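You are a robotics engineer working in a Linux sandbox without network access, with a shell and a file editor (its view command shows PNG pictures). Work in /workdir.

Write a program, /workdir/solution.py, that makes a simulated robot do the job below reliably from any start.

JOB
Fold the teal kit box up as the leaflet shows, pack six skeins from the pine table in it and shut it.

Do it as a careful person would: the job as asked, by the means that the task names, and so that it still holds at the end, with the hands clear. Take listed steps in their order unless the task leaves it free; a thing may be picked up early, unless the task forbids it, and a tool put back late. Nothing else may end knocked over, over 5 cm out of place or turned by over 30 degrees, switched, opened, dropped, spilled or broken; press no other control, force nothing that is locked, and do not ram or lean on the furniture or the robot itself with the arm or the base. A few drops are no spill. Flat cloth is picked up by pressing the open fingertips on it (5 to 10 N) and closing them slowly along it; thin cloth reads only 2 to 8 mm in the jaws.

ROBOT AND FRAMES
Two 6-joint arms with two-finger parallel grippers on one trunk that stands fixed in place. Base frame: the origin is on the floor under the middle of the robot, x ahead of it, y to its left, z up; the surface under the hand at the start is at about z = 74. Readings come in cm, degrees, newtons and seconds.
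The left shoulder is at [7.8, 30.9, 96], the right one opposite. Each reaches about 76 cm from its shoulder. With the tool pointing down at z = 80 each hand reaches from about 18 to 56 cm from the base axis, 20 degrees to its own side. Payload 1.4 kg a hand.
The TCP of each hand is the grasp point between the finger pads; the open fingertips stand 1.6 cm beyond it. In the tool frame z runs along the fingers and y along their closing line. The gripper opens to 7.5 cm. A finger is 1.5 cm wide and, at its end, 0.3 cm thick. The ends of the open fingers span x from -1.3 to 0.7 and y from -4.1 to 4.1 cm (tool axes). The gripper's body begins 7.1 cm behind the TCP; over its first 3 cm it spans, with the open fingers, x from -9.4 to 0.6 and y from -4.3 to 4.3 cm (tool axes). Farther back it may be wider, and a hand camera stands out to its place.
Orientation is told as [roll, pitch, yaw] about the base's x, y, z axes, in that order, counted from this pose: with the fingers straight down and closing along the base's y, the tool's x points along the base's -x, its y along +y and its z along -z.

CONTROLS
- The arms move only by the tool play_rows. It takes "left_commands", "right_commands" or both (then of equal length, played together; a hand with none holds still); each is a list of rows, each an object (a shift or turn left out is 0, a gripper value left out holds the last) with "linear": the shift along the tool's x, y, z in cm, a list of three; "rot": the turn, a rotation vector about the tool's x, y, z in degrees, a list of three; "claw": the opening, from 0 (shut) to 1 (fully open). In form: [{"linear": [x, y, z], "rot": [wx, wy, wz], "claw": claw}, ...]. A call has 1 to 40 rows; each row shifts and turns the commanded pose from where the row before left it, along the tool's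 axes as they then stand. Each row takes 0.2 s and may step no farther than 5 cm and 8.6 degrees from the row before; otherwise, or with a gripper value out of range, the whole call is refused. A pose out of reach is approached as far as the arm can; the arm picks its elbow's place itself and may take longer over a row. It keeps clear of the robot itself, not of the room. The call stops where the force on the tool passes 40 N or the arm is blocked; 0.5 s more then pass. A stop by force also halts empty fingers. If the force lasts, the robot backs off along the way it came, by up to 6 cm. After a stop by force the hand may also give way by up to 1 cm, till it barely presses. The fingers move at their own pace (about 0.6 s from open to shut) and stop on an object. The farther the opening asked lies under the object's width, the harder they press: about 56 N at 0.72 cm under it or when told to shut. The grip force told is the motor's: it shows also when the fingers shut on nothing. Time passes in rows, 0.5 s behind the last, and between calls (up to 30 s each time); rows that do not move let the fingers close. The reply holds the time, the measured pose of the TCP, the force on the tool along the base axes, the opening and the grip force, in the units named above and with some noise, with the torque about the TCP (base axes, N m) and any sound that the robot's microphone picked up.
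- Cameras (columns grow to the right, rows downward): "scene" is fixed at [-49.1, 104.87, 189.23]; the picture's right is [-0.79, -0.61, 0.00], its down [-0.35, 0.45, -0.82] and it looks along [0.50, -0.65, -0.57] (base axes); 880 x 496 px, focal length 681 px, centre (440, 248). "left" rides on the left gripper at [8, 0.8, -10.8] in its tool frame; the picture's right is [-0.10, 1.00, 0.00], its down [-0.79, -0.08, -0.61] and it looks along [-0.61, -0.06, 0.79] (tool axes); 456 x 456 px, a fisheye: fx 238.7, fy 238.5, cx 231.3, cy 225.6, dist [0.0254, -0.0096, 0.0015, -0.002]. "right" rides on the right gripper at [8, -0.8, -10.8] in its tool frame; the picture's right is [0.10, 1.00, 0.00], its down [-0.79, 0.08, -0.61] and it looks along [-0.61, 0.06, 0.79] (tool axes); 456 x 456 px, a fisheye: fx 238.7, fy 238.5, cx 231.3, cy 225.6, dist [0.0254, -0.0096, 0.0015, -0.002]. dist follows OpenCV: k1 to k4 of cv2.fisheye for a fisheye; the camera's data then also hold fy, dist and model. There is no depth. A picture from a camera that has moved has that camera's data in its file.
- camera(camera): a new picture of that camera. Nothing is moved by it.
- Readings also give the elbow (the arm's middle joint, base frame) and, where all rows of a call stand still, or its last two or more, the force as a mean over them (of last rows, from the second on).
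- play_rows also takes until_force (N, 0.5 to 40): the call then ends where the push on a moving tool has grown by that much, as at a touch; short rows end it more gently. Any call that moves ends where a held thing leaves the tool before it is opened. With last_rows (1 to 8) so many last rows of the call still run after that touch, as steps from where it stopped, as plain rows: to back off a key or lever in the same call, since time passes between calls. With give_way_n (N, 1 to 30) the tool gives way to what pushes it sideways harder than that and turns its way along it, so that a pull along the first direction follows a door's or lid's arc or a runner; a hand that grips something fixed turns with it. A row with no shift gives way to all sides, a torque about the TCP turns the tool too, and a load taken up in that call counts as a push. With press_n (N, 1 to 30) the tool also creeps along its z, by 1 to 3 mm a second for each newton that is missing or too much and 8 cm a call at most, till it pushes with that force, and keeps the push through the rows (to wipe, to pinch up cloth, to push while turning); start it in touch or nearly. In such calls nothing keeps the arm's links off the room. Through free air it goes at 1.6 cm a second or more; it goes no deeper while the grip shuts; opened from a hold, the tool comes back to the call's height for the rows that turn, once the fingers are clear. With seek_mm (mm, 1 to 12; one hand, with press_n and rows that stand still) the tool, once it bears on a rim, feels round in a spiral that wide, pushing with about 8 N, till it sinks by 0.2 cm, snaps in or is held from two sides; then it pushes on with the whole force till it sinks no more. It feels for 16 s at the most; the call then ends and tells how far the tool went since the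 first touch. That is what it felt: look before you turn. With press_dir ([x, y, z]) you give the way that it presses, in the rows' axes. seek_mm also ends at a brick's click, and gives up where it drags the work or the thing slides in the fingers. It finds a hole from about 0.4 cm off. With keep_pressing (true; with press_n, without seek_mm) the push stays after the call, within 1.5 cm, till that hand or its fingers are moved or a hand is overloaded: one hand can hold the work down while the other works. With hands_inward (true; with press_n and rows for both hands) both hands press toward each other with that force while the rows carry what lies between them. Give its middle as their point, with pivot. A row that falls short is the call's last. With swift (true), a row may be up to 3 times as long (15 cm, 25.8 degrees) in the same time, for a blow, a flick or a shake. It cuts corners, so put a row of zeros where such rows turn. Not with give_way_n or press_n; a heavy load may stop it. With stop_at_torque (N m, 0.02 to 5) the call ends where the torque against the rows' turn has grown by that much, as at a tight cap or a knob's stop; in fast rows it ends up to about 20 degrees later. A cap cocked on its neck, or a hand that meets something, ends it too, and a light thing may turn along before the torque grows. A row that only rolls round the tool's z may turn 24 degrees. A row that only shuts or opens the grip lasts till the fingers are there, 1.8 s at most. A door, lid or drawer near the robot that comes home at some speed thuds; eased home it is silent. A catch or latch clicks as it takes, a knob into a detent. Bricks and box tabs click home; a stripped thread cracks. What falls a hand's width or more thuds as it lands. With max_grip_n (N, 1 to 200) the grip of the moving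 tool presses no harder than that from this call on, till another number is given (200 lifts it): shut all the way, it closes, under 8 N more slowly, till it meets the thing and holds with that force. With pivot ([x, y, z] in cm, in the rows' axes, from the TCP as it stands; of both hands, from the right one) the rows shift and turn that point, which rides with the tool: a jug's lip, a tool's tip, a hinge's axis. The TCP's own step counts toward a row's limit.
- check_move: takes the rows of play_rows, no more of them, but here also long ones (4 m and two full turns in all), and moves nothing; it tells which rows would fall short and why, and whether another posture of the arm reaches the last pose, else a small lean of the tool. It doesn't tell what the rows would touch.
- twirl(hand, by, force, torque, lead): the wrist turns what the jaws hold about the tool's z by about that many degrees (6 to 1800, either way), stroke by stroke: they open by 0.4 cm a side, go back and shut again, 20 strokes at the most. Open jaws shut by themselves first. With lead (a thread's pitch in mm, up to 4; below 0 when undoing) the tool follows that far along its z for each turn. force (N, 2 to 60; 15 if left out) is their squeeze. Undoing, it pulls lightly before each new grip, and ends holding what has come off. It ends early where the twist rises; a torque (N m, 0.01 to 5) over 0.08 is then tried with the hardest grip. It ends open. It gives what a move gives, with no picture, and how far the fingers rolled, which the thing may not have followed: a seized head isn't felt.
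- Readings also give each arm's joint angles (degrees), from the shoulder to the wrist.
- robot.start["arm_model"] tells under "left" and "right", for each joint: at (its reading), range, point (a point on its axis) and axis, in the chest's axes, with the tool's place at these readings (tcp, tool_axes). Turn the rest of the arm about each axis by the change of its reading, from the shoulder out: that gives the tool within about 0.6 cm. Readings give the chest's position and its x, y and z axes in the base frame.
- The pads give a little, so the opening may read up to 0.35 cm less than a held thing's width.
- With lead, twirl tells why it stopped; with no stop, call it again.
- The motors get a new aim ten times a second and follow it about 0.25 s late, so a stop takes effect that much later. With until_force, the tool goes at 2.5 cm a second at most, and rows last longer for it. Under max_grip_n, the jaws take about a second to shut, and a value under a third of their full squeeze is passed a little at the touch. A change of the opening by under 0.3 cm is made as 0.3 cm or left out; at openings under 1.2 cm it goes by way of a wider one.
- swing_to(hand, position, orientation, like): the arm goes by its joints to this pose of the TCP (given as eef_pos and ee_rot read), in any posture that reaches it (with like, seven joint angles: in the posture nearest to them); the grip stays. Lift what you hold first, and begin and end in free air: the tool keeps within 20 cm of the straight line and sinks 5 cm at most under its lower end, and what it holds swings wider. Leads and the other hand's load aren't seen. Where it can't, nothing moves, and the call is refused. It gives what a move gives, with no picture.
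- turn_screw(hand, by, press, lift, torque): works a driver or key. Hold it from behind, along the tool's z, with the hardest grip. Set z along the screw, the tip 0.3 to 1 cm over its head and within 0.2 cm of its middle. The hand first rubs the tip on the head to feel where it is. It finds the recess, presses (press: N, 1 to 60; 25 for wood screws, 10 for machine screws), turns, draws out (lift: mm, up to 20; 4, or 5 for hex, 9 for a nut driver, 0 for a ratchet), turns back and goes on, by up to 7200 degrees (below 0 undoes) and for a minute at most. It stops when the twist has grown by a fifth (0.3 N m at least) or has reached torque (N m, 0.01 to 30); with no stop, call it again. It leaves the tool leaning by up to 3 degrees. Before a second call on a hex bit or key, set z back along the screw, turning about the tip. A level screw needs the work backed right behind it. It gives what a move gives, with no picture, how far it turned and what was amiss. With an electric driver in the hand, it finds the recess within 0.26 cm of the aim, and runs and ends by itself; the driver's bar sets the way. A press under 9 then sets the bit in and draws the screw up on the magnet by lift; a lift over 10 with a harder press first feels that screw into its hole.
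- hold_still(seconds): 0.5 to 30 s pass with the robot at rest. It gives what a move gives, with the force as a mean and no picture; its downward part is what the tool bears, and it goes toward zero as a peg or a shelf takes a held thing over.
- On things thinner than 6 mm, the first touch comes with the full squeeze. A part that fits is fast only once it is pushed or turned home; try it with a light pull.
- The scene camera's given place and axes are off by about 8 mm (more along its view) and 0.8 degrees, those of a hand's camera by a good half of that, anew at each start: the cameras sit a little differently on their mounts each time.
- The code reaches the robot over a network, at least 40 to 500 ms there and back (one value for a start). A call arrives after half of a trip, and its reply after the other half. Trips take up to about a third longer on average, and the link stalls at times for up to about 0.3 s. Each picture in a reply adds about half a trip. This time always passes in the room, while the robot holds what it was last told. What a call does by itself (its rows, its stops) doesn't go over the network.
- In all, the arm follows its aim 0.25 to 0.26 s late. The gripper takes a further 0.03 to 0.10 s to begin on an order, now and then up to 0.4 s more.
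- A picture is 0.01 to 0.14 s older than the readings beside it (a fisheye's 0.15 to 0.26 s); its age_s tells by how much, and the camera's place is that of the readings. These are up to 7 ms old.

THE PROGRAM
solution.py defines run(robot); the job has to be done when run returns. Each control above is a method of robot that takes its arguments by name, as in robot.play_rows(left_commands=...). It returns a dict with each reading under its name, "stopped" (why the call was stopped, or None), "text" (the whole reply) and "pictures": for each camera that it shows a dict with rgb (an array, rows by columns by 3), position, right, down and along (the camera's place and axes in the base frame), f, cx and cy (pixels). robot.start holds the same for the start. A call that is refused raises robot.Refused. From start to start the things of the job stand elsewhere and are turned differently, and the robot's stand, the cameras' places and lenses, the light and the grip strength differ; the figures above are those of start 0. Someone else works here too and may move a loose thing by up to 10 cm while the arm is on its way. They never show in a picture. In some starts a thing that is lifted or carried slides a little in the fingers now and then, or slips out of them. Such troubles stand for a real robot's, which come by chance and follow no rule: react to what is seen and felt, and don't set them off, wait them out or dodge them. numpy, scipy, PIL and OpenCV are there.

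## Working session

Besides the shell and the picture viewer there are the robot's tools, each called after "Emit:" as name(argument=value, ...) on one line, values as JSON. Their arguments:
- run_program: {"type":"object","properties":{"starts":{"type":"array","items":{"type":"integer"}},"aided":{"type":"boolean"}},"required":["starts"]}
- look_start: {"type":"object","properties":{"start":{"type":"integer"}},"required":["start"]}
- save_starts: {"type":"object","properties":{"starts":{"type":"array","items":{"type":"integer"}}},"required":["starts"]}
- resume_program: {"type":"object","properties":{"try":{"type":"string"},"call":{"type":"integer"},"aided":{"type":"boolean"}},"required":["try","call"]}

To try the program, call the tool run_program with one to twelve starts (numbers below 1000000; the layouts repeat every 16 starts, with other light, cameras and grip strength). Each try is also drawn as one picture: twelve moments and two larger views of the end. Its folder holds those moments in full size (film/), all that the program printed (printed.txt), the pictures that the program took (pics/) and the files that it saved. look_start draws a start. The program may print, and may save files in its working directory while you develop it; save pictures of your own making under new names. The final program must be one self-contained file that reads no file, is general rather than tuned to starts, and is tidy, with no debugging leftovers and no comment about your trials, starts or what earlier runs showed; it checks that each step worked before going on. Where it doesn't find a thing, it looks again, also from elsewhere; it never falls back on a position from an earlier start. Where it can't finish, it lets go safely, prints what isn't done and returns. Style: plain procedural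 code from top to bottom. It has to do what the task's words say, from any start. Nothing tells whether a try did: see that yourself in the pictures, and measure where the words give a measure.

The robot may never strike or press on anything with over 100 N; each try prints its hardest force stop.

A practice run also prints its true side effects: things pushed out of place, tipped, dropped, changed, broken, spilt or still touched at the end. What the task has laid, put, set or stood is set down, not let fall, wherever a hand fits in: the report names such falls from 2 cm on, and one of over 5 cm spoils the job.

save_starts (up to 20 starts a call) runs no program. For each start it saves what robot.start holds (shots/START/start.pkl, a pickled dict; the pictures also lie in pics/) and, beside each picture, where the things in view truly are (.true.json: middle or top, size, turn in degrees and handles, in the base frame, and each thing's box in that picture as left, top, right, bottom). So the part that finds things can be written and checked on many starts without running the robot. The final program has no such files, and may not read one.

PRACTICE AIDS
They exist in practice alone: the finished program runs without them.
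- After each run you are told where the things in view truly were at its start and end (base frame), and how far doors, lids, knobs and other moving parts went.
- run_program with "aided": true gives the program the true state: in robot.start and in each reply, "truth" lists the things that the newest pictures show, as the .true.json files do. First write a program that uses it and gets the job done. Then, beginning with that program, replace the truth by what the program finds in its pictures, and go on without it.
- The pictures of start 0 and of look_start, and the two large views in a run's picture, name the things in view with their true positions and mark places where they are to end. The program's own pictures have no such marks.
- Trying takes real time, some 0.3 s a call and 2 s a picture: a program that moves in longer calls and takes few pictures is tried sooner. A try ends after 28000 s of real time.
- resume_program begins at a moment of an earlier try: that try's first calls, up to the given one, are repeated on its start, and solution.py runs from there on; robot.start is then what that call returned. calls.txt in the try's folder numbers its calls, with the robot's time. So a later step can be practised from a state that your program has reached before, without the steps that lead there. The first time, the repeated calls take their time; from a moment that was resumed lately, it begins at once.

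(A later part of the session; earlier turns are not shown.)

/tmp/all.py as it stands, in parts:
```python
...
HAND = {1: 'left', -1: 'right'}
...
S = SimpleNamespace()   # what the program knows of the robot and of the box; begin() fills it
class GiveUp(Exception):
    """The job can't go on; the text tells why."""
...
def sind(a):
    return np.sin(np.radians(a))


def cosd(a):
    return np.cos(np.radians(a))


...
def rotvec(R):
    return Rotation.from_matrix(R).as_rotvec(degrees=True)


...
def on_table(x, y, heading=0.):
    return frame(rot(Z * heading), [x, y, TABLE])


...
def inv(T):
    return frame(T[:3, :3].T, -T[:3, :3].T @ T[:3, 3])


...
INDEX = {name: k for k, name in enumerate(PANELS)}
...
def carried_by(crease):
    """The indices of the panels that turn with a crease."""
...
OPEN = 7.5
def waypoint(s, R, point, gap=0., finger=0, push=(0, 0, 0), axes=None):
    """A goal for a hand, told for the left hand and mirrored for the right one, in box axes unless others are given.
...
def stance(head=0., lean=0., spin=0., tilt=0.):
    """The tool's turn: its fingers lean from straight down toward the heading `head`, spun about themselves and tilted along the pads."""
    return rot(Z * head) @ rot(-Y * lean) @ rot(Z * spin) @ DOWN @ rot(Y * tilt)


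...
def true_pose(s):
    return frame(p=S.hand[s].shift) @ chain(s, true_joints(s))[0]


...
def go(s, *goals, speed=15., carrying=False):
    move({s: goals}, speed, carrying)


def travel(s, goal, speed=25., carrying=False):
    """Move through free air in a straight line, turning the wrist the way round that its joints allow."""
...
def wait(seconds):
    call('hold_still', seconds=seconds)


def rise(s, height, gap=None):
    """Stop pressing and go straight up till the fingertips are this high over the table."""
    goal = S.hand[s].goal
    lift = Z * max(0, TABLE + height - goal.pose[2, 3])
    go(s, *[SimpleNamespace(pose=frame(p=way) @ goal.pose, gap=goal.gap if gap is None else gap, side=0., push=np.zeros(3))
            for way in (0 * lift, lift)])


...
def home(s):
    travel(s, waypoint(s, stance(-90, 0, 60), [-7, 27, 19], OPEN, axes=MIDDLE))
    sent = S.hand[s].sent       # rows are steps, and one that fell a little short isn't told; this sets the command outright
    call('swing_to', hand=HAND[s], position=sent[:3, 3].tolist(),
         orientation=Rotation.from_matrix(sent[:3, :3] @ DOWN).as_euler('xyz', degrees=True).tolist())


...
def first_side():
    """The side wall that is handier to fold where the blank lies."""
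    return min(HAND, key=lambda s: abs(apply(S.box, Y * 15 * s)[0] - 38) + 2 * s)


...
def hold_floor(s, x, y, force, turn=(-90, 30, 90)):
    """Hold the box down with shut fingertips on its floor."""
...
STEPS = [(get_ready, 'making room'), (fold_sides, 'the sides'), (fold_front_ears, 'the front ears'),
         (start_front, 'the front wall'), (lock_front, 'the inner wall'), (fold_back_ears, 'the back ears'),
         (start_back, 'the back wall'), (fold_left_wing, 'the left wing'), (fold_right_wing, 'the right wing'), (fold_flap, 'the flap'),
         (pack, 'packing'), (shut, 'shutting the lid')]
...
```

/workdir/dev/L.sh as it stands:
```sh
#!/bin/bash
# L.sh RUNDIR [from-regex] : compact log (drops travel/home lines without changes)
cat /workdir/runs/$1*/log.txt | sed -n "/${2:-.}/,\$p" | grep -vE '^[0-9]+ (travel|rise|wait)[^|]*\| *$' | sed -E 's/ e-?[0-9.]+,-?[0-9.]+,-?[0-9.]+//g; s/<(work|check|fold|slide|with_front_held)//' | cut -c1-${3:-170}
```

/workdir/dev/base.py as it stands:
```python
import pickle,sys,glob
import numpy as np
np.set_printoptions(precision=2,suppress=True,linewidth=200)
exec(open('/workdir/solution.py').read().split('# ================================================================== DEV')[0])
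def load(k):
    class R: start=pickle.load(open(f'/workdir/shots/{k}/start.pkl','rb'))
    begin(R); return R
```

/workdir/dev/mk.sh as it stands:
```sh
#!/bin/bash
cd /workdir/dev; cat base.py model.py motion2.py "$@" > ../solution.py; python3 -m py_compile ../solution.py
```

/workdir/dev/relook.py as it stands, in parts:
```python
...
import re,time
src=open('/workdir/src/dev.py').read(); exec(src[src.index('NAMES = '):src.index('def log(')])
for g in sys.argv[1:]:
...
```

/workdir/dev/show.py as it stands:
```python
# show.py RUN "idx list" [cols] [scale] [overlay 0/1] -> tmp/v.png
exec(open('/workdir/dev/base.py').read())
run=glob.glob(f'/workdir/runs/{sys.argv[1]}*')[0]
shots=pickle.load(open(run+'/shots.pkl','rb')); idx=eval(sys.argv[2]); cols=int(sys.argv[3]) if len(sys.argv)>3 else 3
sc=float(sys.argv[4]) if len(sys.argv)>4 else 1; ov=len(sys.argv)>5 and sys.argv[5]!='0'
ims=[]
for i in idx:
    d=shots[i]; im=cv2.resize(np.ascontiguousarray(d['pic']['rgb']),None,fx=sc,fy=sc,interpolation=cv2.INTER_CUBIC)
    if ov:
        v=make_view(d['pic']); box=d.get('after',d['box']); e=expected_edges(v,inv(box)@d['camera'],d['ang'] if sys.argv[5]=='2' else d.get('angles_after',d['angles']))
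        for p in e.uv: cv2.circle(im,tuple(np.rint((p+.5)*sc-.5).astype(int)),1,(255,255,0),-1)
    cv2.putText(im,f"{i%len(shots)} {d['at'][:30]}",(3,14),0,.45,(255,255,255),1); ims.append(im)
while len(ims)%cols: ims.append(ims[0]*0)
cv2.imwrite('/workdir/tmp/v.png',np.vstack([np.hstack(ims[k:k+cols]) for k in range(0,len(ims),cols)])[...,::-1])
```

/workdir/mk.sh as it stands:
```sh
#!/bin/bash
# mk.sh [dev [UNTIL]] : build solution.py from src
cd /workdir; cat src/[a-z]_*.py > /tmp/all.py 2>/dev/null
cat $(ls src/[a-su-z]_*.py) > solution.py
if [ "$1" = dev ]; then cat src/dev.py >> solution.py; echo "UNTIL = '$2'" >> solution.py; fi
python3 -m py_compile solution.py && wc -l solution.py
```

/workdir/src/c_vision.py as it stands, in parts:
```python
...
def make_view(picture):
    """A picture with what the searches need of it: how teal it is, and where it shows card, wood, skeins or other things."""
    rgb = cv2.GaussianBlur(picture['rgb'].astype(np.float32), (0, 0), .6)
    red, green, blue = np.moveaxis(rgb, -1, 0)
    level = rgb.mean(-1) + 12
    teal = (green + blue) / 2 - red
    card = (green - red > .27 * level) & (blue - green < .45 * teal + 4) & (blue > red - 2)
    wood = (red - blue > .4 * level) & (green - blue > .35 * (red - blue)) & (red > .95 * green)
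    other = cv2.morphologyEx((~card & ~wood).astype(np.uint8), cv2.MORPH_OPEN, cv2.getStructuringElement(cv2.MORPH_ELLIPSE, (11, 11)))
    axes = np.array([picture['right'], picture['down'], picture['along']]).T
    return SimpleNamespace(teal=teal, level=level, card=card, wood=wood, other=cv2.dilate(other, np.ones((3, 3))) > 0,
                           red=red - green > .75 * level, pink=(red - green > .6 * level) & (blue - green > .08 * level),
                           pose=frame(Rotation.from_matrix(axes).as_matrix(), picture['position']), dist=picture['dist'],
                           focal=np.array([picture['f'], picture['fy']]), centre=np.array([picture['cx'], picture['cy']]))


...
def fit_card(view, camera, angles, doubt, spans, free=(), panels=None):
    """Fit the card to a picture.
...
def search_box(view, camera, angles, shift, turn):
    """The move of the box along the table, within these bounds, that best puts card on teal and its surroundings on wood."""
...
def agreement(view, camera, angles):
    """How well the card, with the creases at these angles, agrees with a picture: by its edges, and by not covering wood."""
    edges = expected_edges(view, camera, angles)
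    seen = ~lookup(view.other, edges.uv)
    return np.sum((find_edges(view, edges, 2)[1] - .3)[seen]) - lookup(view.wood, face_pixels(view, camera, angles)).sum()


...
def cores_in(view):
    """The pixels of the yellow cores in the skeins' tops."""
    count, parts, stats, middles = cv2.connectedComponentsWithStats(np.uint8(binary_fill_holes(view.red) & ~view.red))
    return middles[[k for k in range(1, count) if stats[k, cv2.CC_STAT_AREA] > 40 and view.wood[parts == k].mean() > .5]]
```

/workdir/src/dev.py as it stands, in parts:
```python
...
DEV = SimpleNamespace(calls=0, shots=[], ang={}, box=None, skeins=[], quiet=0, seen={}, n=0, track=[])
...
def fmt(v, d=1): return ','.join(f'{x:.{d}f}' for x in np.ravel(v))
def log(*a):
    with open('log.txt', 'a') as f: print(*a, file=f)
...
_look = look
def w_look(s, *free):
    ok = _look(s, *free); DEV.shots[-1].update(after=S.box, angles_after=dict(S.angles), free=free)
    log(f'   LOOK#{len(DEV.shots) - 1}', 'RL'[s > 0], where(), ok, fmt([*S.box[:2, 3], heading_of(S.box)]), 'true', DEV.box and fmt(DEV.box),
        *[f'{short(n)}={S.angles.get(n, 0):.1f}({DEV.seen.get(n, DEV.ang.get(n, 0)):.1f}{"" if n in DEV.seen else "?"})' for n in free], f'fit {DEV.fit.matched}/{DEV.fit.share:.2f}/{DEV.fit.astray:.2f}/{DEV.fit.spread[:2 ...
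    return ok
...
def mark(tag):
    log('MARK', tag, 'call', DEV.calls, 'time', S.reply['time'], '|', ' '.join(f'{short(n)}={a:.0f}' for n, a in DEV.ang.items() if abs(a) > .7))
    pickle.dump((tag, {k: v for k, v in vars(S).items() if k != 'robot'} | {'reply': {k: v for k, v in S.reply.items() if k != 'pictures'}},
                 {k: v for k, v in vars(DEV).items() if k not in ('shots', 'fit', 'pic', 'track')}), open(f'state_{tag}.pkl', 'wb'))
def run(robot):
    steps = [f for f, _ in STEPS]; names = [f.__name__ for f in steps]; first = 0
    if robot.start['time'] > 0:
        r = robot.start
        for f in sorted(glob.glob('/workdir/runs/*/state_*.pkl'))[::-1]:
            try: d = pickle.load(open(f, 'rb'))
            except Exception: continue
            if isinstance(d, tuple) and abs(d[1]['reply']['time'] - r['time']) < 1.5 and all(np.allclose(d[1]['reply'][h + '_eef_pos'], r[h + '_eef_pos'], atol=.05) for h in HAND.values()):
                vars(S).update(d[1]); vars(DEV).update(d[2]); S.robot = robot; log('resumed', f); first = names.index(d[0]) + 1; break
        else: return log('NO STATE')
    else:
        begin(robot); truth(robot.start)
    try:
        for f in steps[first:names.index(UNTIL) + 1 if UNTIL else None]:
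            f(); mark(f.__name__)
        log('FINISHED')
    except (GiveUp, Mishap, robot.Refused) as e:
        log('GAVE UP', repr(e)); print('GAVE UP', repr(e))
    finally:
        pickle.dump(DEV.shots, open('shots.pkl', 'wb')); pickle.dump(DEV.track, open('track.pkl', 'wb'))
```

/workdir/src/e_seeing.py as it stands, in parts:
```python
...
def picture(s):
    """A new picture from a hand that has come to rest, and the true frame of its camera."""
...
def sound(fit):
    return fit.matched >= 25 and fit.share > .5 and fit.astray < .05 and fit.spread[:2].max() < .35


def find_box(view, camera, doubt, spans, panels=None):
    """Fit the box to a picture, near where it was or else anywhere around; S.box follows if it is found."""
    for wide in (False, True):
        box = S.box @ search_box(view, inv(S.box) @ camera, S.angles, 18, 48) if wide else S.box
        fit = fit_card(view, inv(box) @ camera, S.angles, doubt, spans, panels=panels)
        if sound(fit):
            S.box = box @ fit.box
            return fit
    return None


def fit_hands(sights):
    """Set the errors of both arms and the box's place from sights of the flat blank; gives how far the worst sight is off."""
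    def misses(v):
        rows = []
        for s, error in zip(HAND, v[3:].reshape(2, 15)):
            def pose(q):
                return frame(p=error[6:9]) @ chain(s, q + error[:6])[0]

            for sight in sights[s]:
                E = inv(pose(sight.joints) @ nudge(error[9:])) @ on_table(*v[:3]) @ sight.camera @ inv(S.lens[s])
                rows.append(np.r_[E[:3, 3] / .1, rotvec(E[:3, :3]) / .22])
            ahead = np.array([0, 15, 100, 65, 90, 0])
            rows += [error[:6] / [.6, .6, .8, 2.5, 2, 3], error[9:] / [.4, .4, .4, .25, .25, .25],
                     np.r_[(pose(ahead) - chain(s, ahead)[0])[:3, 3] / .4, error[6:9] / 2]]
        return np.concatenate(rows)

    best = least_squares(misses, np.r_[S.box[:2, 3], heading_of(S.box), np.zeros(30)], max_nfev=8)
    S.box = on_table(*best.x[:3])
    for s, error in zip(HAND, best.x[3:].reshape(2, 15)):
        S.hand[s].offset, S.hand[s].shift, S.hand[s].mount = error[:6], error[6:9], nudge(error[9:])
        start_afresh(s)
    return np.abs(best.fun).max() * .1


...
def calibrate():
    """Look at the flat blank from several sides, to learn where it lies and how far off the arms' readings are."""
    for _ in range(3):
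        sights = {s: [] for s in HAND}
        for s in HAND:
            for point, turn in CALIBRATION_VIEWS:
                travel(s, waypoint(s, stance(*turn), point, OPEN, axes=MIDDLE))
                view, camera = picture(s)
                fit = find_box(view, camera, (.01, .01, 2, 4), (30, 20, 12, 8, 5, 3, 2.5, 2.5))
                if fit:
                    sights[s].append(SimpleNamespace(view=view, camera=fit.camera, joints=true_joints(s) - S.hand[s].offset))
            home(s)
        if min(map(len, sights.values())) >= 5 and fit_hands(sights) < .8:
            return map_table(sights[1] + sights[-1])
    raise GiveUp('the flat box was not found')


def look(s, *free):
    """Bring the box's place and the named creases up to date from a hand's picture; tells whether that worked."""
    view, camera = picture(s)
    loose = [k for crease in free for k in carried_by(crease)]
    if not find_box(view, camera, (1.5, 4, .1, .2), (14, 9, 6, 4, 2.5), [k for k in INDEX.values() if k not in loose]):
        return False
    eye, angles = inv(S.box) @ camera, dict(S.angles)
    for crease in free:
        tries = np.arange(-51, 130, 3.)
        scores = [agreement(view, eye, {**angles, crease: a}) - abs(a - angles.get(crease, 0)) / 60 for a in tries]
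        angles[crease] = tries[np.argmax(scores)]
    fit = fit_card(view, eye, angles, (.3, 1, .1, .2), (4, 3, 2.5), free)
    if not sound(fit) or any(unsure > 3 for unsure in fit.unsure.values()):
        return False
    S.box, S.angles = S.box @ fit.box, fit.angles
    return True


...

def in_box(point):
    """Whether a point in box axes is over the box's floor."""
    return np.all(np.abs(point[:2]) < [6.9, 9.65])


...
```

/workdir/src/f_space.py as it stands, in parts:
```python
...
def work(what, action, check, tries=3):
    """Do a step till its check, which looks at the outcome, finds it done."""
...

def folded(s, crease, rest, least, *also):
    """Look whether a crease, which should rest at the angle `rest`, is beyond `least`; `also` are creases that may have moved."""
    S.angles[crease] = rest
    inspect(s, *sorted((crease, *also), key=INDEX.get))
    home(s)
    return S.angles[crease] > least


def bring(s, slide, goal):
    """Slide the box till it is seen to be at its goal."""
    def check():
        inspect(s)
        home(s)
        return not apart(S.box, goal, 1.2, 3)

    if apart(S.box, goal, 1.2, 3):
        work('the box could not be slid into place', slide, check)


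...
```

```bash
cd /workdir; for s in 1 5 3; do echo "=== $s"; dev/L.sh 069_start$s "MARK start_front" 200 | sed '/MARK lock_front/q' | grep -vE "hold_floor|LOOK.*False" | head -40; grep CAL runs/069_start$s/log.txt; done; for s in 1 3 5; do grep -h "hold_floor:1004" runs/069_start$s/log.txt | cut -c1-90; done
```

```text
=== 1
MARK start_front call 218 time 346.2 | sR=89 beR=-44 feR=88 sL=91 beL=-43 feL=88 front=21 rim=1
   LOOK#36 L confirm_place:952<lift_front True 40.0,-0.6,1.3 true 40.3,-0.4,74.1,1.0,0.0 fit 115/0.80/0.00/0.11
225 lift_front:1144 L -17.44,5.50,2.16 F-0,-0,1 o3.0 | rim=0 front=15
226 lift_front:1145 L -16.35,5.47,2.73 F4,0,0 o3.0 | front=19
227 lift_front:1146 L -5.85,5.22,8.43 F2,1,1 o3.0 | inner=6 rim=8 feL=90 front=90
229 lift_front:1148 L -14.25,5.39,6.98 F0,-0,-1 o3.0 | inner=1 rim=1 feL=89 front=50 feR=89
230 roll_front:1157 L -14.39,5.56,6.16 F-0,-0,-0 o0.0 | 
231 roll_front:1158 L -6.46,5.68,8.47 F1,-0,2 o0.0 | inner=4 rim=5 feL=90 front=90
232 roll_front:1160 L -5.17,5.69,8.10 F4,-0,-2 o0.0 | inner=12 rim=16
233 roll_front:1160 L -4.34,5.75,7.44 F3,-0,-5 o2.0 | inner=14 feL=91 rim=33
234 roll_front:1160 L -3.20,5.74,5.95 F0,-0,-4 o4.3 | feL=92 inner=13 rim=62
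235 roll_front:1160 L -3.12,5.64,4.39 F-1,0,-4 o4.6 | feL=91 rim=87 inner=11
236 roll_front:1162 L -7.41,5.69,3.59 F-0,-0,-6 o4.1 | feL=90 rim=98 inner=15 front=90 sR=90
237 roll_front:1162 L -7.08,5.62,2.69 F-1,-0,-6 o3.8 | inner=27
238 roll_front:1162 L -6.91,5.58,2.20 F-0,-1,-7 o3.4 | inner=35 front=90
239 roll_front:1162 L -6.93,5.55,1.94 F-0,-1,-6 o2.5 | inner=52
240 roll_front:1163 L -6.62,5.62,1.92 F-1,-1,-2 o1.8 | rim=93 inner=68 front=89
241 grip:592<roll_front:1164 L -6.62,5.62,1.92 F-1,-1,-2 o1.8 | 
242 wait:600<roll_front:1165 L -6.61,5.64,1.92 F-1,-1,-2 o1.8 R 5.33,3.30,-0.32 F-0,-0,-24 o0.0 | rim=91 inner=70
243 press_tabs:1173 L -6.08,5.57,2.80 F-1,-1,2 o1.4 | box 40.4,-0.4,74.6,1.0,4.0 back=4 rim=77 inner=92
244 wait:600<press_tabs:1174 L -6.08,5.58,2.82 F-1,-1,2 o1.3 R 5.30,3.32,-0.21 F-0,-0,-24 o0.0 | rim=76 inner=94
245 press_tabs:1175 L -6.26,5.78,1.93 F-1,-1,-20 o1.2 | box 40.4,-0.4,74.1,1.0,0.0 back=1 rim=72 inner=99 front=90
246 grip:592<press_tabs:1176 L -6.31,5.77,1.93 F-1,-1,-20 o1.3 | 
247 press_tabs:1177 L -6.30,5.77,1.94 F-1,-1,-21 o1.2 | rim=73 front=89
249 press_tabs:1179 L -6.33,5.44,2.09 F-0,-0,-2 o3.0 | rim=71 inner=86 front=88
250 wait:600<press_tabs:1180 L -6.20,5.42,2.11 F-0,-0,-2 o3.0 R 5.32,3.31,-0.32 F-0,-0,-24 o0.0 | rim=72 inner=83
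251 rise:607<let_go:795 L -6.36,5.43,10.26 F-0,-0,-0 o3.0 | inner=57 feL=89 rim=56 front=52
254 rise:607<let_go:795 R 5.41,2.76,10.04 F0,1,0 o0.0 | box 40.4,-0.4,74.2,1.0,0.0 
   LOOK#37 R inspect:734 True 40.3,-0.5,0.9 true 40.4,-0.4,74.2,1.0,0.0 front=43.9(52.1) fit 175/0.74/0.01/0.14
GAVE UP GiveUp('the inner wall is not locked')
   CAL [7, 7] 0.27 37.3,-3.4,9.0 -0.0,0.3,-0.4,-0.5,1.3,2.2,-0.5,-0.0,-0.3 -0.2,0.2,0.7,-0.9,-0.4,-0.5,0.1,-0.2,0.1
=== 5
MARK start_front call 243 time 403.5 | sR=89 beR=-42 feR=88 sL=89 beL=-42 feL=89 front=21 rim=1
248 travel:573<lift_front:1142 L -17.54,5.32,8.82 F-0,0,1 o3.0 | feL=88
   LOOK#38 L confirm_place:952<lift_front True 40.4,-4.1,-1.1 true 40.8,-4.0,74.1,-1.0,0.0 fit 107/0.77/0.00/0.11
250 lift_front:1144 L -17.51,5.58,2.02 F-0,0,2 o3.0 | rim=-0 front=14
251 lift_front:1145 L -16.37,5.74,2.67 F4,-0,1 o3.0 | front=19
252 lift_front:1146 L -5.99,5.22,8.24 F2,0,1 o3.0 | inner=6 rim=7 feL=90 front=90
254 lift_front:1148 L -14.43,5.57,7.04 F0,0,1 o3.0 | inner=1 rim=1 feL=89 front=50 feR=89
255 roll_front:1157 L -14.34,5.62,5.93 F-0,0,2 o0.0 | 
256 roll_front:1158 L -6.50,5.64,8.45 F1,-0,2 o0.0 | inner=4 feL=90 rim=4 front=90
257 roll_front:1160 L -5.35,5.75,8.09 F4,-0,-1 o0.0 | inner=11 rim=14
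258 roll_front:1160 L -4.40,5.70,7.51 F3,-0,-5 o2.0 | box 40.9,-3.9,74.1,-1.0,0.0 inner=14 feL=92 rim=31
259 roll_front:1160 L -3.39,5.57,5.95 F1,-0,-6 o4.3 | inner=13 rim=61
260 roll_front:1160 L -3.23,5.55,4.39 F-0,0,-4 o4.6 | rim=87 inner=11
261 roll_front:1162 L -7.41,5.57,3.49 F0,-0,-5 o4.1 | feL=90 rim=98 inner=14 sL=90 sR=90
262 roll_front:1162 L -7.00,5.49,2.82 F-0,-0,-7 o3.8 | inner=23
263 roll_front:1162 L -7.12,5.46,2.20 F0,-1,-7 o3.2 | inner=38
264 roll_front:1162 L -6.93,5.43,1.91 F0,-0,-4 o2.6 | inner=51
265 roll_front:1163 L -6.61,5.59,1.87 F-1,-1,-1 o1.8 | feL=90 rim=90 inner=71 front=89
266 grip:592<roll_front:1164 L -6.64,5.56,1.88 F-1,-1,-2 o1.7 | box 40.9,-3.9,74.2,-1.0,0.0 inner=72
267 wait:600<roll_front:1165 L -6.65,5.56,1.89 F-1,-1,-2 o1.7 R 5.49,3.22,-0.32 F1,-1,-23 o0.0 | rim=88 inner=74
268 press_tabs:1173 L -6.02,5.56,2.45 F-2,-0,5 o1.5 | box 40.9,-3.9,74.4,-1.0,2.0 back=2 rim=80 inner=87
269 wait:600<press_tabs:1174 L -6.11,5.52,2.43 F-2,-0,5 o1.5 R 5.47,3.24,-0.28 F1,-1,-23 o0.0 | inner=88
270 press_tabs:1175 L -6.48,5.45,1.78 F1,-0,-19 o1.4 | box 40.9,-3.9,74.1,-1.0,0.0 back=1 rim=77 inner=91
271 grip:592<press_tabs:1176 L -6.46,5.53,1.76 F0,-0,-19 o1.4 | 
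272 press_tabs:1177 L -6.41,5.49,1.77 F1,-0,-21 o1.4 | 
274 press_tabs:1179 L -6.12,5.33,1.99 F-1,-0,-1 o3.0 | inner=78 rim=75 front=87
276 rise:607<let_go:795 L -6.47,5.53,10.07 F-1,0,1 o3.0 | inner=53 feL=89 rim=55 front=52
279 rise:607<let_go:795 R 5.41,3.02,10.05 F-0,-0,-1 o0.0 | box 40.9,-3.9,74.2,-1.0,0.0 
   LOOK#39 R inspect:734 True 40.9,-3.9,-1.6 true 40.9,-3.9,74.2,-1.0,0.0 front=42.6(52.2) fit 171/0.77/0.00/0.14
GAVE UP GiveUp('the inner wall is not locked')
   CAL [7, 7] 0.41 47.0,-2.4,1.6 -0.4,0.8,0.1,1.7,-1.7,1.8,1.0,0.6,-0.0 0.1,0.4,0.4,1.9,1.9,1.0,0.8,0.3,0.2
=== 3
MARK start_front call 258 time 400.1 | sR=90 beR=-44 feR=88 sL=88 beL=-43 feL=88 front=21
   LOOK#50 L confirm_place:952<lift_front True 40.3,-0.1,-0.7 true 40.3,-0.6,74.1,-1.0,0.0 fit 101/0.74/0.01/0.11
267 lift_front:1144 L -17.56,5.51,1.73 F0,-0,2 o3.0 | front=13
268 lift_front:1145 L -16.53,5.44,2.50 F4,0,1 o3.1 | front=19
269 lift_front:1146 L -5.91,5.12,8.44 F2,1,0 o3.0 | box 40.4,-0.6,74.1,-1.0,0.0 inner=6 rim=8 feL=90 front=90
270 wait:600<lift_front:1147 L -5.89,5.12,8.44 F2,1,0 o3.0 R 5.18,3.32,-0.21 F-1,1,-24 o0.0 | box 40.4,-0.6,74.1,-2.0,0.0 
271 lift_front:1148 L -14.41,5.53,7.16 F0,0,0 o3.0 | inner=1 rim=1 feL=89 front=50 feR=89
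272 roll_front:1157 L -14.36,5.64,6.15 F-0,-0,-1 o0.0 | 
273 roll_front:1158 L -6.49,5.55,8.60 F1,0,2 o0.0 | inner=4 rim=5 feL=90 front=90
274 roll_front:1160 L -5.19,5.52,8.25 F3,0,-0 o0.0 | inner=12 rim=15
275 roll_front:1160 L -4.23,5.58,7.53 F2,0,-5 o2.0 | inner=14 feL=91 rim=33
276 roll_front:1160 L -3.20,5.59,6.05 F-0,0,-4 o4.3 | rim=60
277 roll_front:1160 L -3.03,5.58,4.48 F-1,0,-3 o4.6 | rim=84 inner=11 sL=89
278 roll_front:1162 L -7.21,5.59,3.33 F-1,0,-4 o4.0 | feL=90 rim=98 inner=14 sL=90
279 roll_front:1162 L -7.13,5.60,2.71 F-1,-0,-7 o3.7 | inner=24
280 roll_front:1162 L -7.17,5.58,1.94 F-1,-0,-5 o3.5 | inner=38
281 roll_front:1162 L -7.20,5.57,1.48 F-0,-0,-3 o2.3 | inner=57
282 roll_front:1163 L -6.80,5.65,1.53 F-1,-1,-0 o1.8 | box 40.4,-0.6,74.2,-2.0,0.0 inner=76 front=89 rim=87
283 grip:592<roll_front:1164 L -6.80,5.66,1.53 F-1,-1,0 o1.7 | inner=78 rim=86
284 wait:600<roll_front:1165 L -6.81,5.66,1.53 F-1,-1,0 o1.7 R 5.16,3.28,-0.18 F-1,1,-24 o0.0 | inner=81 rim=84
285 press_tabs:1173 L -6.35,5.62,2.25 F-1,-1,5 o1.2 | box 40.4,-0.6,74.6,-2.0,3.0 back=3 inner=103 front=89 rim=71
286 wait:600<press_tabs:1174 L -6.36,5.61,2.26 F-1,-1,5 o1.1 R 5.16,3.28,-0.09 F-1,1,-24 o0.0 | inner=104
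287 press_tabs:1175 L -6.71,5.76,1.47 F-2,0,-17 o0.8 | box 40.4,-0.6,74.1,-2.0,0.0 back=0 inner=110 rim=70
288 grip:592<press_tabs:1176 L -6.70,5.78,1.43 F-2,0,-17 o0.9 | inner=107 rim=73
289 press_tabs:1177 L -6.62,5.87,1.40 F-2,0,-18 o0.9 | inner=100 rim=80
   TEXT ['heard: click, click']
291 press_tabs:1179 L -6.66,5.53,1.52 F-0,-0,1 o3.0 | inner=99
296 rise:607<let_go:795 R 5.25,2.87,9.79 F-0,1,0 o0.0 | box 40.4,-0.5,74.2,-2.0,0.0 
   LOOK#51 R inspect:734 True 40.3,-0.5,-0.9 true 40.4,-0.5,74.2,-2.0,0.0 front=87.5(89.5) fit 204/0.89/0.00/0.13
MARK lock_front call 302 time 468.6 | sR=90 beR=-44 feR=89 sL=90 beL=-43 feL=90 front=89 inner=99 rim=80
   CAL [7, 7] 3.52 40.3,-1.7,-17.4 -1.7,1.2,-1.5,-3.1,1.3,-3.2,-2.1,-1.3,0.1 -2.2,0.0,1.5,-4.0,-3.2,-4.6,-0.7,0.4,-1.2
   CAL [7, 7] 0.60 39.7,-1.7,-18.8 0.0,0.4,0.1,-4.1,1.3,-2.8,-1.8,-0.3,0.1 -0.5,-0.1,0.4,-3.0,-2.2,-1.8,-0.8,-0.4,-0.1
97 hold_floor:1004<bend_side L -0.79,4.81,-0.30 e-0.8,0.8,-0.2 F-0,-0,-21 o0.0 | 
138 hold_floor:1004<bend_side R -0.62,4.37,-0.24 e-0.6,0.4,-0.1 F0,-0,-21 o0.0 | box 40.0,
166 hold_floor:1004<bend_front_ear R 4.14,4.28,-0.21 e-0.4,0.3,-0.1 F0,-0,-14 o0.0 | box 4
186 hold_floor:1004<bend_front_ear L 3.77,4.34,-0.16 e-0.7,0.3,-0.1 F0,-0,-14 o0.0 | box 4
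222 hold_floor:1004<fold R 5.31,3.35,-0.31 e-0.2,0.3,-0.2 F-0,-0,-23 o0.0 | box 40.3,-0.4,
139 hold_floor:1004<bend_side L -0.32,4.44,-0.28 e-0.3,0.4,-0.2 F-1,-0,-20 o0.0 | 
179 hold_floor:1004<bend_side R -0.52,4.40,-0.21 e-0.5,0.4,-0.1 F-0,0,-21 o0.0 | box 40.2,
206 hold_floor:1004<bend_front_ear R 3.97,4.22,-0.09 e-0.5,0.2,0.0 F-0,0,-14 o0.0 | box 40
226 hold_floor:1004<bend_front_ear L 4.10,4.53,-0.23 e-0.4,0.5,-0.1 F-0,-1,-14 o0.0 | box 
264 hold_floor:1004<fold R 5.20,3.36,-0.19 e-0.3,0.4,-0.1 F-1,1,-24 o0.0 | box 40.3,-0.6,7
121 hold_floor:1004<bend_side L -0.71,4.35,-0.68 e-0.7,0.3,-0.6 F1,-0,-22 o0.0 | 
162 hold_floor:1004<bend_side R -0.41,4.32,-0.25 e-0.4,0.3,-0.2 F1,-1,-21 o0.0 | box 40.4,
191 hold_floor:1004<bend_front_ear R 4.10,4.29,-0.18 e-0.4,0.3,-0.1 F1,-1,-14 o0.0 | box 4
211 hold_floor:1004<bend_front_ear L 4.02,4.44,-0.46 e-0.5,0.4,-0.4 F1,-1,-15 o0.0 | box 4
247 hold_floor:1004<fold R 5.46,3.26,-0.32 e-0.0,0.3,-0.2 F1,-1,-23 o0.0 | box 40.8,-4.0,7
```

```bash
cd /workdir; dev/L.sh 069_start3 "MARK pack" 200 | head -50; python3 dev/show.py 069_start3 "[-8,-7,-6,-5]" 4 .75
```

```text
MARK pack call 778 time 1270.3 | sR=90 beR=89 feR=90 sL=89 beL=89 feL=90 back=43 front=90 inner=100 rim=80 wR=94 wL=94 flap=54
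   LOOK#121 R confirm_place:952<take_front False 34.6,0.6,-0.2 true 34.6,0.5,74.1,0.0,0.0 fit 95/0.57/0.05/0.13
781 take_front:1221<hold_front R -6.46,7.10,2.94 F0,-0,-1 o3.9 | 
782 take_front:1222<hold_front R -6.49,7.10,2.79 F-0,0,1 o1.3 | 
783 grip:592<take_front:1223 R -6.50,7.09,2.78 F-0,1,1 o0.9 | box 34.5,0.5,74.1,-1.0,0.0 inner=101
784 hold_front:1230<close_lid R -6.46,7.17,2.75 F-0,0,-4 o0.9 | 
786 close_lid:1492 L 21.16,1.36,10.42 F-1,0,1 o7.3 | 
787 close_lid:1493 L 2.40,1.71,15.63 F-1,-0,1 o7.4 | box 34.4,0.5,74.3,0.0,1.0 lid=21 back=91
788 close_lid:1495 L 1.91,1.56,16.04 F-1,-0,-1 o3.2 | box 34.4,0.5,74.1,0.0,0.0 lid=23
789 close_lid:1496 L 2.30,1.63,14.71 F0,-0,-4 o3.6 | flap=78 lid=24
790 close_lid:1497 L 2.75,1.58,13.86 F1,0,-5 o3.6 | flap=95 back=90
791 close_lid:1499 R -6.29,6.92,5.60 F-0,0,0 o2.0 | inner=100
792 close_lid:1500 R 9.05,-0.57,3.20 F0,-0,-0 o0.0 | beL=90
793 close_lid:1501 R 7.38,-0.92,2.86 F-2,-0,0 o0.0 | box 34.4,0.6,74.1,0.0,0.0 
794 close_lid:1504 L 0.22,1.76,11.96 F2,0,-3 o3.9 R 7.15,-0.93,3.24 F-3,-1,-0 o0.0 | lid=44
795 close_lid:1504 L -0.76,1.93,9.40 F4,1,-2 o4.6 R 6.88,-0.95,3.28 F-4,-1,-0 o0.0 | box 34.2,0.7,74.1,-1.0,0.0 flap=108 lid=61
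796 close_lid:1504 L -0.68,2.12,9.34 F4,1,-2 o4.6 R 6.68,-0.91,3.30 F-5,-1,0 o0.0 | box 34.0,0.8,74.1,-2.0,0.0 flap=113
797 close_lid:1504 L -0.79,2.14,8.54 F5,0,-3 o4.6 R 6.68,-0.92,3.31 F-5,-1,0 o0.0 | flap=118 lid=67
798 close_lid:1504 L -0.93,2.15,7.63 F5,0,-1 o4.6 R 6.67,-0.92,3.32 F-5,-1,0 o0.0 | box 34.0,0.8,74.1,-3.0,0.0 flap=121 lid=74
799 close_lid:1504 L -1.12,2.12,6.98 F6,-0,-3 o4.6 R 6.67,-0.92,3.32 F-5,-1,0 o0.0 | box 33.9,0.8,74.2,-3.0,0.0 back=89 lid=78
800 close_lid:1504 L -0.82,2.02,6.77 F5,-1,-4 o4.6 R 7.01,-1.00,3.27 F-4,-0,0 o0.0 | box 34.0,0.8,74.1,-2.0,0.0 back=86 flap=119 lid=80
801 close_lid:1505 L -1.27,1.63,6.66 F-1,0,0 o7.5 R 6.82,-1.05,3.24 F-0,0,1 o0.0 | box 33.0,0.5,74.1,-1.0,0.0 back=90 flap=68 lid=74
802 close_lid:1506 L -1.38,1.70,5.42 F1,-1,-8 o7.5 | lid=85 flap=40
803 wait:600<close_lid:1507 L -1.38,1.70,5.39 F1,-1,-8 o7.5 R 6.74,-1.08,3.18 F-0,1,1 o0.0 | flap=38
804 close_lid:1508 L -1.10,1.54,6.18 F0,-0,-0 o7.5 | box 33.1,0.4,74.1,-1.0,0.0 back=88 flap=55 lid=80
805 rise:607<let_go:795 L -4.71,1.40,14.24 F-0,0,0 o7.5 | box 32.6,0.5,74.1,-1.0,0.0 back=69 flap=59 lid=58 beL=88
806 travel:573<home:615 L -2.82,26.31,18.91 F0,0,2 o7.5 | box 32.0,0.6,74.1,-1.0,0.0 back=62 lid=51
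808 close_lid:1510 R 8.74,12.26,7.84 F0,-0,0 o0.0 | lid=50 back=51
   LOOK#122 L inspect:734ed False 34.6,0.6,-0.2 true 32.0,0.6,74.1,-1.0,0.0 lid=90.0(50.1) fit 60/0.40/0.05/0.16
   LOOK#123 L inspect:734ed False 34.6,0.6,-0.2 true 32.0,0.6,74.1,-1.0,0.0 lid=90.0(50.1) fit 25/0.32/0.07/0.22
   LOOK#124 L inspect:734ed False 34.6,0.6,-0.2 true 32.0,0.6,74.1,-1.0,0.0 lid=90.0(50.1) fit 67/0.43/0.03/0.19
   LOOK#125 L inspect:734ed False 34.6,0.6,-0.2 true 32.0,0.6,74.1,-1.0,0.0 lid=90.0(50.4) fit 28/0.27/0.00/0.30
   LOOK#126 L inspect:734ed False 34.6,0.6,-0.2 true 32.0,0.6,74.1,-1.0,0.0 lid=90.0(50.4) fit 63/0.42/0.04/0.16
   LOOK#127 L inspect:734ed False 34.6,0.6,-0.2 true 32.0,0.6,74.1,-1.0,0.0 lid=90.0(50.4) fit 31/0.32/0.02/0.26
   LOOK#128 L inspect:734ed False 34.6,0.6,-0.2 true 32.0,0.6,74.1,-1.0,0.0 lid=90.0(50.4) fit 54/0.38/0.03/0.41
   LOOK#129 L inspect:734ed False 34.6,0.6,-0.2 true 32.0,0.6,74.1,-1.0,0.0 lid=90.0(50.3) fit 29/0.28/0.00/0.30
GAVE UP GiveUp('the box could not be made out')
```

View /workdir/tmp/v.png

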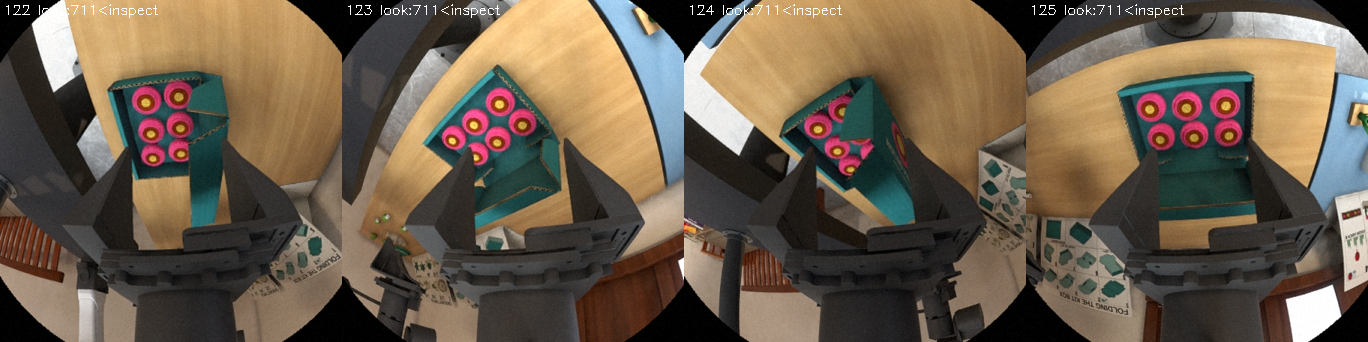

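```bash
cd /workdir
python3 - <<'E'
p='src/c_vision.py'; t=open(p).read()
t=t.replace("""    other = cv2""","""    wool = red - green > .75 * level
    core = binary_fill_holes(wool) & ~wool & wood
    wood &= ~core
    other = cv2""",1)
t=t.replace("red=red - green > .75 * level, pink=","red=wool | core, core=core, pink=")
a=t.index("    count, parts, stats, middles")
t=t[:a]+'''    _, _, stats, middles = cv2.connectedComponentsWithStats(np.uint8(view.core))
    return middles[1:][stats[1:, cv2.CC_STAT_AREA] > 40]
'''
open(p,'w').write(t)

p='src/e_seeing.py'; t=open(p).read()
a=t.index('def find_box'); b=t.index('def fit_hands')
t=t[:a]+'''def find_box(view, camera, angles, doubt, spans, panels=None):
    """Fit the box to a picture, near where it was or else anywhere around; None if it isn't found."""
    for wide in (False, True):
        box = S.box @ search_box(view, inv(S.box) @ camera, angles, 18, 48) if wide else S.box
        fit = fit_card(view, inv(box) @ camera, angles, doubt, spans, panels=panels)
        if sound(fit):
            fit.box = box @ fit.box
            return fit
    return None


'''+t[b:]
t=t.replace("find_box(view, camera, (.01, .01, 2, 4), (30, 20, 12, 8, 5, 3, 2.5, 2.5))\n                if fit:\n","find_box(view, camera, {}, (.01, .01, 2, 4), (30, 20, 12, 8, 5, 3, 2.5, 2.5))\n                if fit:\n                    S.box = fit.box\n")
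a=t.index('def look('); b=t.index('def in_box')
t=t[:a]+'''def make_out(view, camera, angles, free):
    """Fit the box's place and the free creases to a picture, beginning with these angles; None if that doesn't work."""
    loose = [k for crease in free for k in carried_by(crease)]
    base = find_box(view, camera, angles, (1.5, 4, .1, .2), (14, 9, 6, 4, 2.5), [k for k in INDEX.values() if k not in loose])
    if not base:
        return None
    eye = inv(base.box) @ camera
    for crease in free:
        guess, tries = angles.get(crease, 0), np.arange(-51, 130, 3.)
        angles[crease] = tries[np.argmax([agreement(view, eye, {**angles, crease: a}) - abs(a - guess) / 60 for a in tries])]
    fit = fit_card(view, eye, angles, (.3, 1, .1, .2), (4, 3, 2.5), free)
    fit.box = base.box @ fit.box
    return fit if sound(fit) else None


def look(s, free=(), states=({},), unsure=3):
    """Bring the box's place and the free creases up to date from a hand's picture; tells whether that worked.

    states are the ways in which the box may be folded by now; the one that agrees best with the picture is taken.
    """
    view, camera = picture(s)
    fits = [make_out(view, camera, {**S.angles, **state}, sorted(free, key=INDEX.get)) for state in states]
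    fit = max(filter(None, fits), key=lambda fit: agreement(view, fit.camera, fit.angles), default=None)
    if not fit or max(fit.unsure.values(), default=0) > unsure:
        return False
    S.box, S.angles = fit.box, fit.angles
    return True


BOX_VIEWS = [((0, 8, 18), (-90, 6, 0)), ((-4, 10, 18), (-90, 5, 55)), ((4, 10, 17), (-90, 12, -25)), ((-6, 2, 17), (0, 0, 0))]


def inspect(s, free=(), states=({},), higher=0):
    """Look at the box from above with one hand, from one place after another if need be; the other hand has to be away."""
    for unsure in (3, 10):
        for point, turn in BOX_VIEWS:
            axes = on_table(np.clip(S.box[0, 3], 34, 42), np.clip(S.box[1, 3], -6, 8))
            travel(s, waypoint(s, stance(*turn), point + Z * higher, OPEN, axes=axes))
            if look(s, free, states, unsure):
                return
    raise GiveUp('the box could not be made out')


'''+t[b:]
open(p,'w').write(t)

p='src/f_space.py'; t=open(p).read()
a=t.index('def folded'); b=t.index('def bring')
t=t[:a]+'''def folded(s, crease, rest, least, *also):
    """Look whether a crease, which should rest at the angle `rest`, is beyond `least`; `also` are creases that may have moved."""
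    inspect(s, (crease, *also), ({crease: rest}, {}))
    home(s)
    return S.angles[crease] > least


'''+t[b:]
open(p,'w').write(t)

p='src/dev.py'; t=open(p).read()
t=t.replace("def w_look(s, *free):\n    ok = _look(s, *free);","def w_look(s, free=(), *a):\n    ok = _look(s, free, *a);")
t=t.replace("log('GAVE UP', repr(e)); print('GAVE UP', repr(e))","log('GAVE UP', repr(e)); print('GAVE UP', repr(e)); mark('failed_' + f.__name__)")
t=t.replace("first = names.index(d[0]) + 1; break","""first = names.index(d[0].replace('failed_', '')) + ('failed' not in d[0])
                if 'failed' in d[0]:
                    S.angles.update(DEV.ang); S.box = on_table(DEV.box[0], DEV.box[1], DEV.box[3])
                    for s in HAND: rise(s, 22); home(s)
                break""")
open(p,'w').write(t)
E
grep -n "inspect(\|look(" src/[f-k]*.py; python3 dev/show.py 069_start4 "[25,26,27]" 3 1 1
```

```text
src/f_space.py:171:    if look(s) and apart(S.box, planned, 1.3, 4):
src/f_space.py:178:    inspect(s, (crease, *also), ({crease: rest}, {}))
src/f_space.py:186:        inspect(s)
src/h_front.py:99:        inspect(-s, 'front')
```

View /workdir/tmp/v.png

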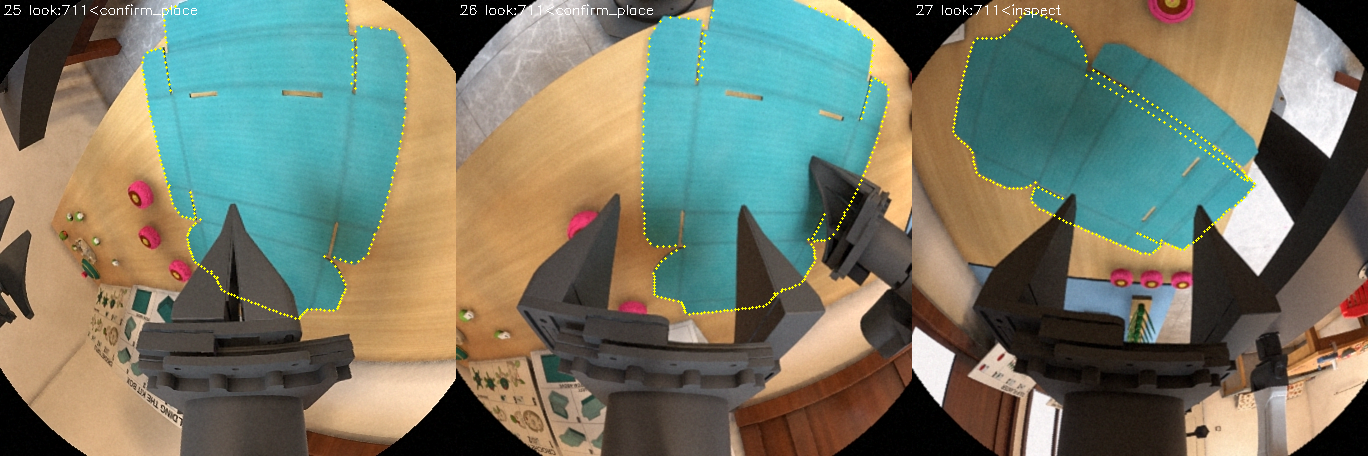

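```bash
cd /workdir; cat exp.sh; python3 - <<'E'
p='src/c_vision.py'; t=open(p).read()
t=t.replace("    wood &= ~core\n","    wood &= ~core & (level > .42 * np.median(level[wood]))\n",1)
open(p,'w').write(t)
p='src/h_front.py'; t=open(p).read()
t=t.replace("inspect(-s, 'front')","inspect(-s, ['front'])")
open(p,'w').write(t)
E
cat > x/lift.py <<'E'
def fold_sides():
    s = first_side()
    def tip(y, z, lean=40, push=(0, 0)):
        return waypoint(s, stance(-90, lean, 90), [0, y, z], OPEN, 1, (0, *push))
    def at_edge(angle, push):
        return tip(9.35 + 4.7 * cosd(angle), 4.7 * sind(angle) - .42, 8, push)
    hold_floor(-s, 0, 4, 22)
    travel(s, tip(15.5, 9, 8))
    go(s, tip(15.5, 1.5, 8))
    go(s, tip(15.2, -.4, 8, (0, -2)), speed=5)
    go(s, at_edge(0, (-2, -2)), speed=5)
    go(s, at_edge(0, (-9, -1)), speed=5)
    log('   lean', fmt(rotvec((inv(S.hand[s].goal.pose) @ true_pose(s))[:3, :3])))
    for a, up in ((1, 0), (3, 1.5), (5, 2.5), (10, 2.5), (15, 2.5), (20, 2.5)):
        go(s, at_edge(a, (-10, up)), speed=5)
    log('   lean', fmt(rotvec((inv(S.hand[s].goal.pose) @ true_pose(s))[:3, :3])))
    for k in range(3): wait(1.5)
    go(s, at_edge(10, (-4, 1)), tip(15.5, .5, 20))
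    wait(1)
    raise GiveUp('x')
STEPS[1] = (fold_sides, '')
E
./exp.sh x/lift.py
```

```text
#!/bin/bash
# exp.sh FILE : dev build with FILE appended (its run() overrides)
cd /workdir; ./mk.sh dev >/dev/null; cat $1 >> solution.py; python3 -m py_compile solution.py && wc -l solution.py
1735 solution.py
```

Emit:
resume_program(try="069_start4", call=112, aided=true)

```text
start 4: the program ran to its end; ended at 215 s after 22 calls; force stops 0; side effects: kit box is still touched; picture: runs/070_start4/film.png
truly, at the start (base frame, cm): teal kit box middle [41.4, -5.2, 74.1], turned -118.0 degrees; skein middle [61.7, 10.8, 75.3], turned -101.0 degrees; teal kit box inside top [41.6, -5.3, 74.3], turned -118.0 degrees; skein middle [39.4, -27.3, 75.3], turned -83.0 degrees; skein middle [64.7, 3.4, 75.3], turned -172.0 degrees; skein middle [47.4, -33.9, 75.3], turned -48.0 degrees; skein middle [56.2, -31.9, 75.3], turned 17.0 degrees; skein middle [45.4, 17.5, 75.3], turned 161.0 degrees; long flipper middle [34.2, -68.0, 74.9], turned -94.0 degrees; short flipper middle [43.6, -67.7, 75.0], turned -87.0 degrees; teal kit box inner wall middle [28.5, 1.6, 74.1], turned to -0.0 degrees (shut 90.0, open 0.0); teal kit box wall top middle [30.9, 0.4, 74.1], turned to -0.0 degrees (shut 90.0, open 0.0); teal kit box front wall middle [33.2, -0.9, 74.1], turned to -0.0 degrees (shut 90.0, open 0.0); teal kit box left front ear middle [38.7, 9.8, 74.1], turned to -0.0 degrees (shut 90.0, open 0.0); short flipper middle [31.6, -78.7, 75.0], turned -87.0 degrees; turtle tail middle [52.5, -65.8, 74.8], turned -90.0 degrees
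truly, at the end (base frame, cm): teal kit box middle [41.9, -4.6, 74.1], turned -118.0 degrees; skein middle [29.7, 19.9, 75.3], turned 160.0 degrees; teal kit box inside top [42.1, -4.7, 74.3], turned -118.0 degrees; skein middle [36.3, 20.1, 75.3], turned -82.0 degrees; skein middle [42.7, 20.3, 75.3], turned -158.0 degrees; skein middle [47.4, -33.9, 75.3], turned -48.0 degrees; skein middle [56.2, -31.9, 75.3], turned 17.0 degrees; skein middle [39.4, -27.3, 75.3], turned -83.0 degrees; teal kit box right side middle [36.4, -15.2, 74.3], turned to 3.6 degrees (shut 90.0, open 0.0); teal kit box left side middle [47.5, 6.1, 74.2], turned to 0.0 degrees (shut 90.0, open 0.0); teal kit box right front ear middle [28.0, -10.8, 74.3], turned to 0.0 degrees (shut 90.0, open 0.0); teal kit box right back ear middle [44.6, -19.5, 74.3], turned to 0.0 degrees (shut 90.0, open 0.0); teal kit box front wall middle [33.7, -0.3, 74.2], turned to 0.0 degrees (shut 90.0, open 0.0); teal kit box back wall middle [50.2, -8.9, 74.2], turned to 0.0 degrees (shut 90.0, open 0.0); teal kit box left front ear middle [39.1, 10.5, 74.2], turned to 0.1 degrees (shut 90.0, open 0.0); teal kit box left back ear middle [55.7, 1.8, 74.2], turned to 0.0 degrees (shut 90.0, open 0.0)
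truly, parts that move: teal kit box inner wall turns from 90 (shut) to 0 (open) degrees: -0 at the start, -0 to -0 on the way, -0 at the end; teal kit box wall top turns from 90 (shut) to 0 (open) degrees: -0 at the start, -0 to -0 on the way, -0 at the end; teal kit box front wall turns from 90 (shut) to 0 (open) degrees: -0 at the start, -0 to 0.1 on the way, 0 at the end; teal kit box left front ear turns from 90 (shut) to 0 (open) degrees: -0 at the start, -0 to 0.1 on the way, 0.1 at the end; teal kit box right side turns from 90 (shut) to 0 (open) degrees: 0 at the start, 0 to 16.8 on the way, 3.6 at the end; teal kit box right back ear turns from 90 (shut) to 0 (open) degrees: 0 at the start, 0 to 0 on the way, 0 at the end; teal kit box right front ear turns from 90 (shut) to 0 (open) degrees: -0 at the start, -0 to -0 on the way, 0 at the end; teal kit box left side turns from 90 (shut) to 0 (open) degrees: 0 at the start, 0 to 0 on the way, 0 at the end
GAVE UP GiveUp('x')
```

```bash
cd /workdir; dev/L.sh 070
```

```text
resumed /workdir/runs/069_start4/state_get_ready.pkl
   LOOK#0 L confirm_place:969<hold_floor True 41.2,-5.2,-28.0 true 41.4,-5.2,74.1,-28.0,0.0 fit 132/0.88/0.00/0.12
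117 hold_floor:1019_sides L -0.19,3.77,4.16 F-1,1,2 o0.0 | 
118 hold_floor:1020_sides L -0.42,4.16,-0.92 F2,0,-21 o0.0 | 
120 fold_sides:1723<run R -0.13,15.43,1.51 F0,0,1 o7.5 | 
121 fold_sides:1724<run R -0.23,15.58,-0.21 F-0,-0,-2 o7.5 | 
122 fold_sides:1725<run R -0.36,15.23,-0.21 F-0,-3,-3 o7.5 | 
123 fold_sides:1726<run R -0.28,14.13,-0.14 F0,-9,-2 o7.5 | 
   lean 0.0,0.4,0.5
124 fold_sides:1729<run R -0.29,14.12,-0.16 F0,-10,-0 o7.5 | 
125 fold_sides:1729<run R -0.30,14.07,-0.12 F1,-10,2 o7.5 | sR=1
126 fold_sides:1729<run R -0.05,13.35,0.33 F1,-9,1 o7.5 | box 41.9,-4.6,74.1,-28.0,0.0 sR=6
127 fold_sides:1729<run R -0.05,13.34,0.61 F1,-9,2 o7.5 | sR=9
128 fold_sides:1729<run R -0.05,13.25,0.91 F1,-9,4 o7.5 | sR=13
129 fold_sides:1729<run R -0.04,13.16,1.17 F0,-9,5 o7.5 | sR=16
   lean -1.3,-0.0,0.1
133 fold_sides:1732<run R -0.01,15.50,0.53 F0,0,2 o7.5 | sR=4
GAVE UP GiveUp('x')
MARK failed_fold_sides call 134 time 215.0 | sR=4
```

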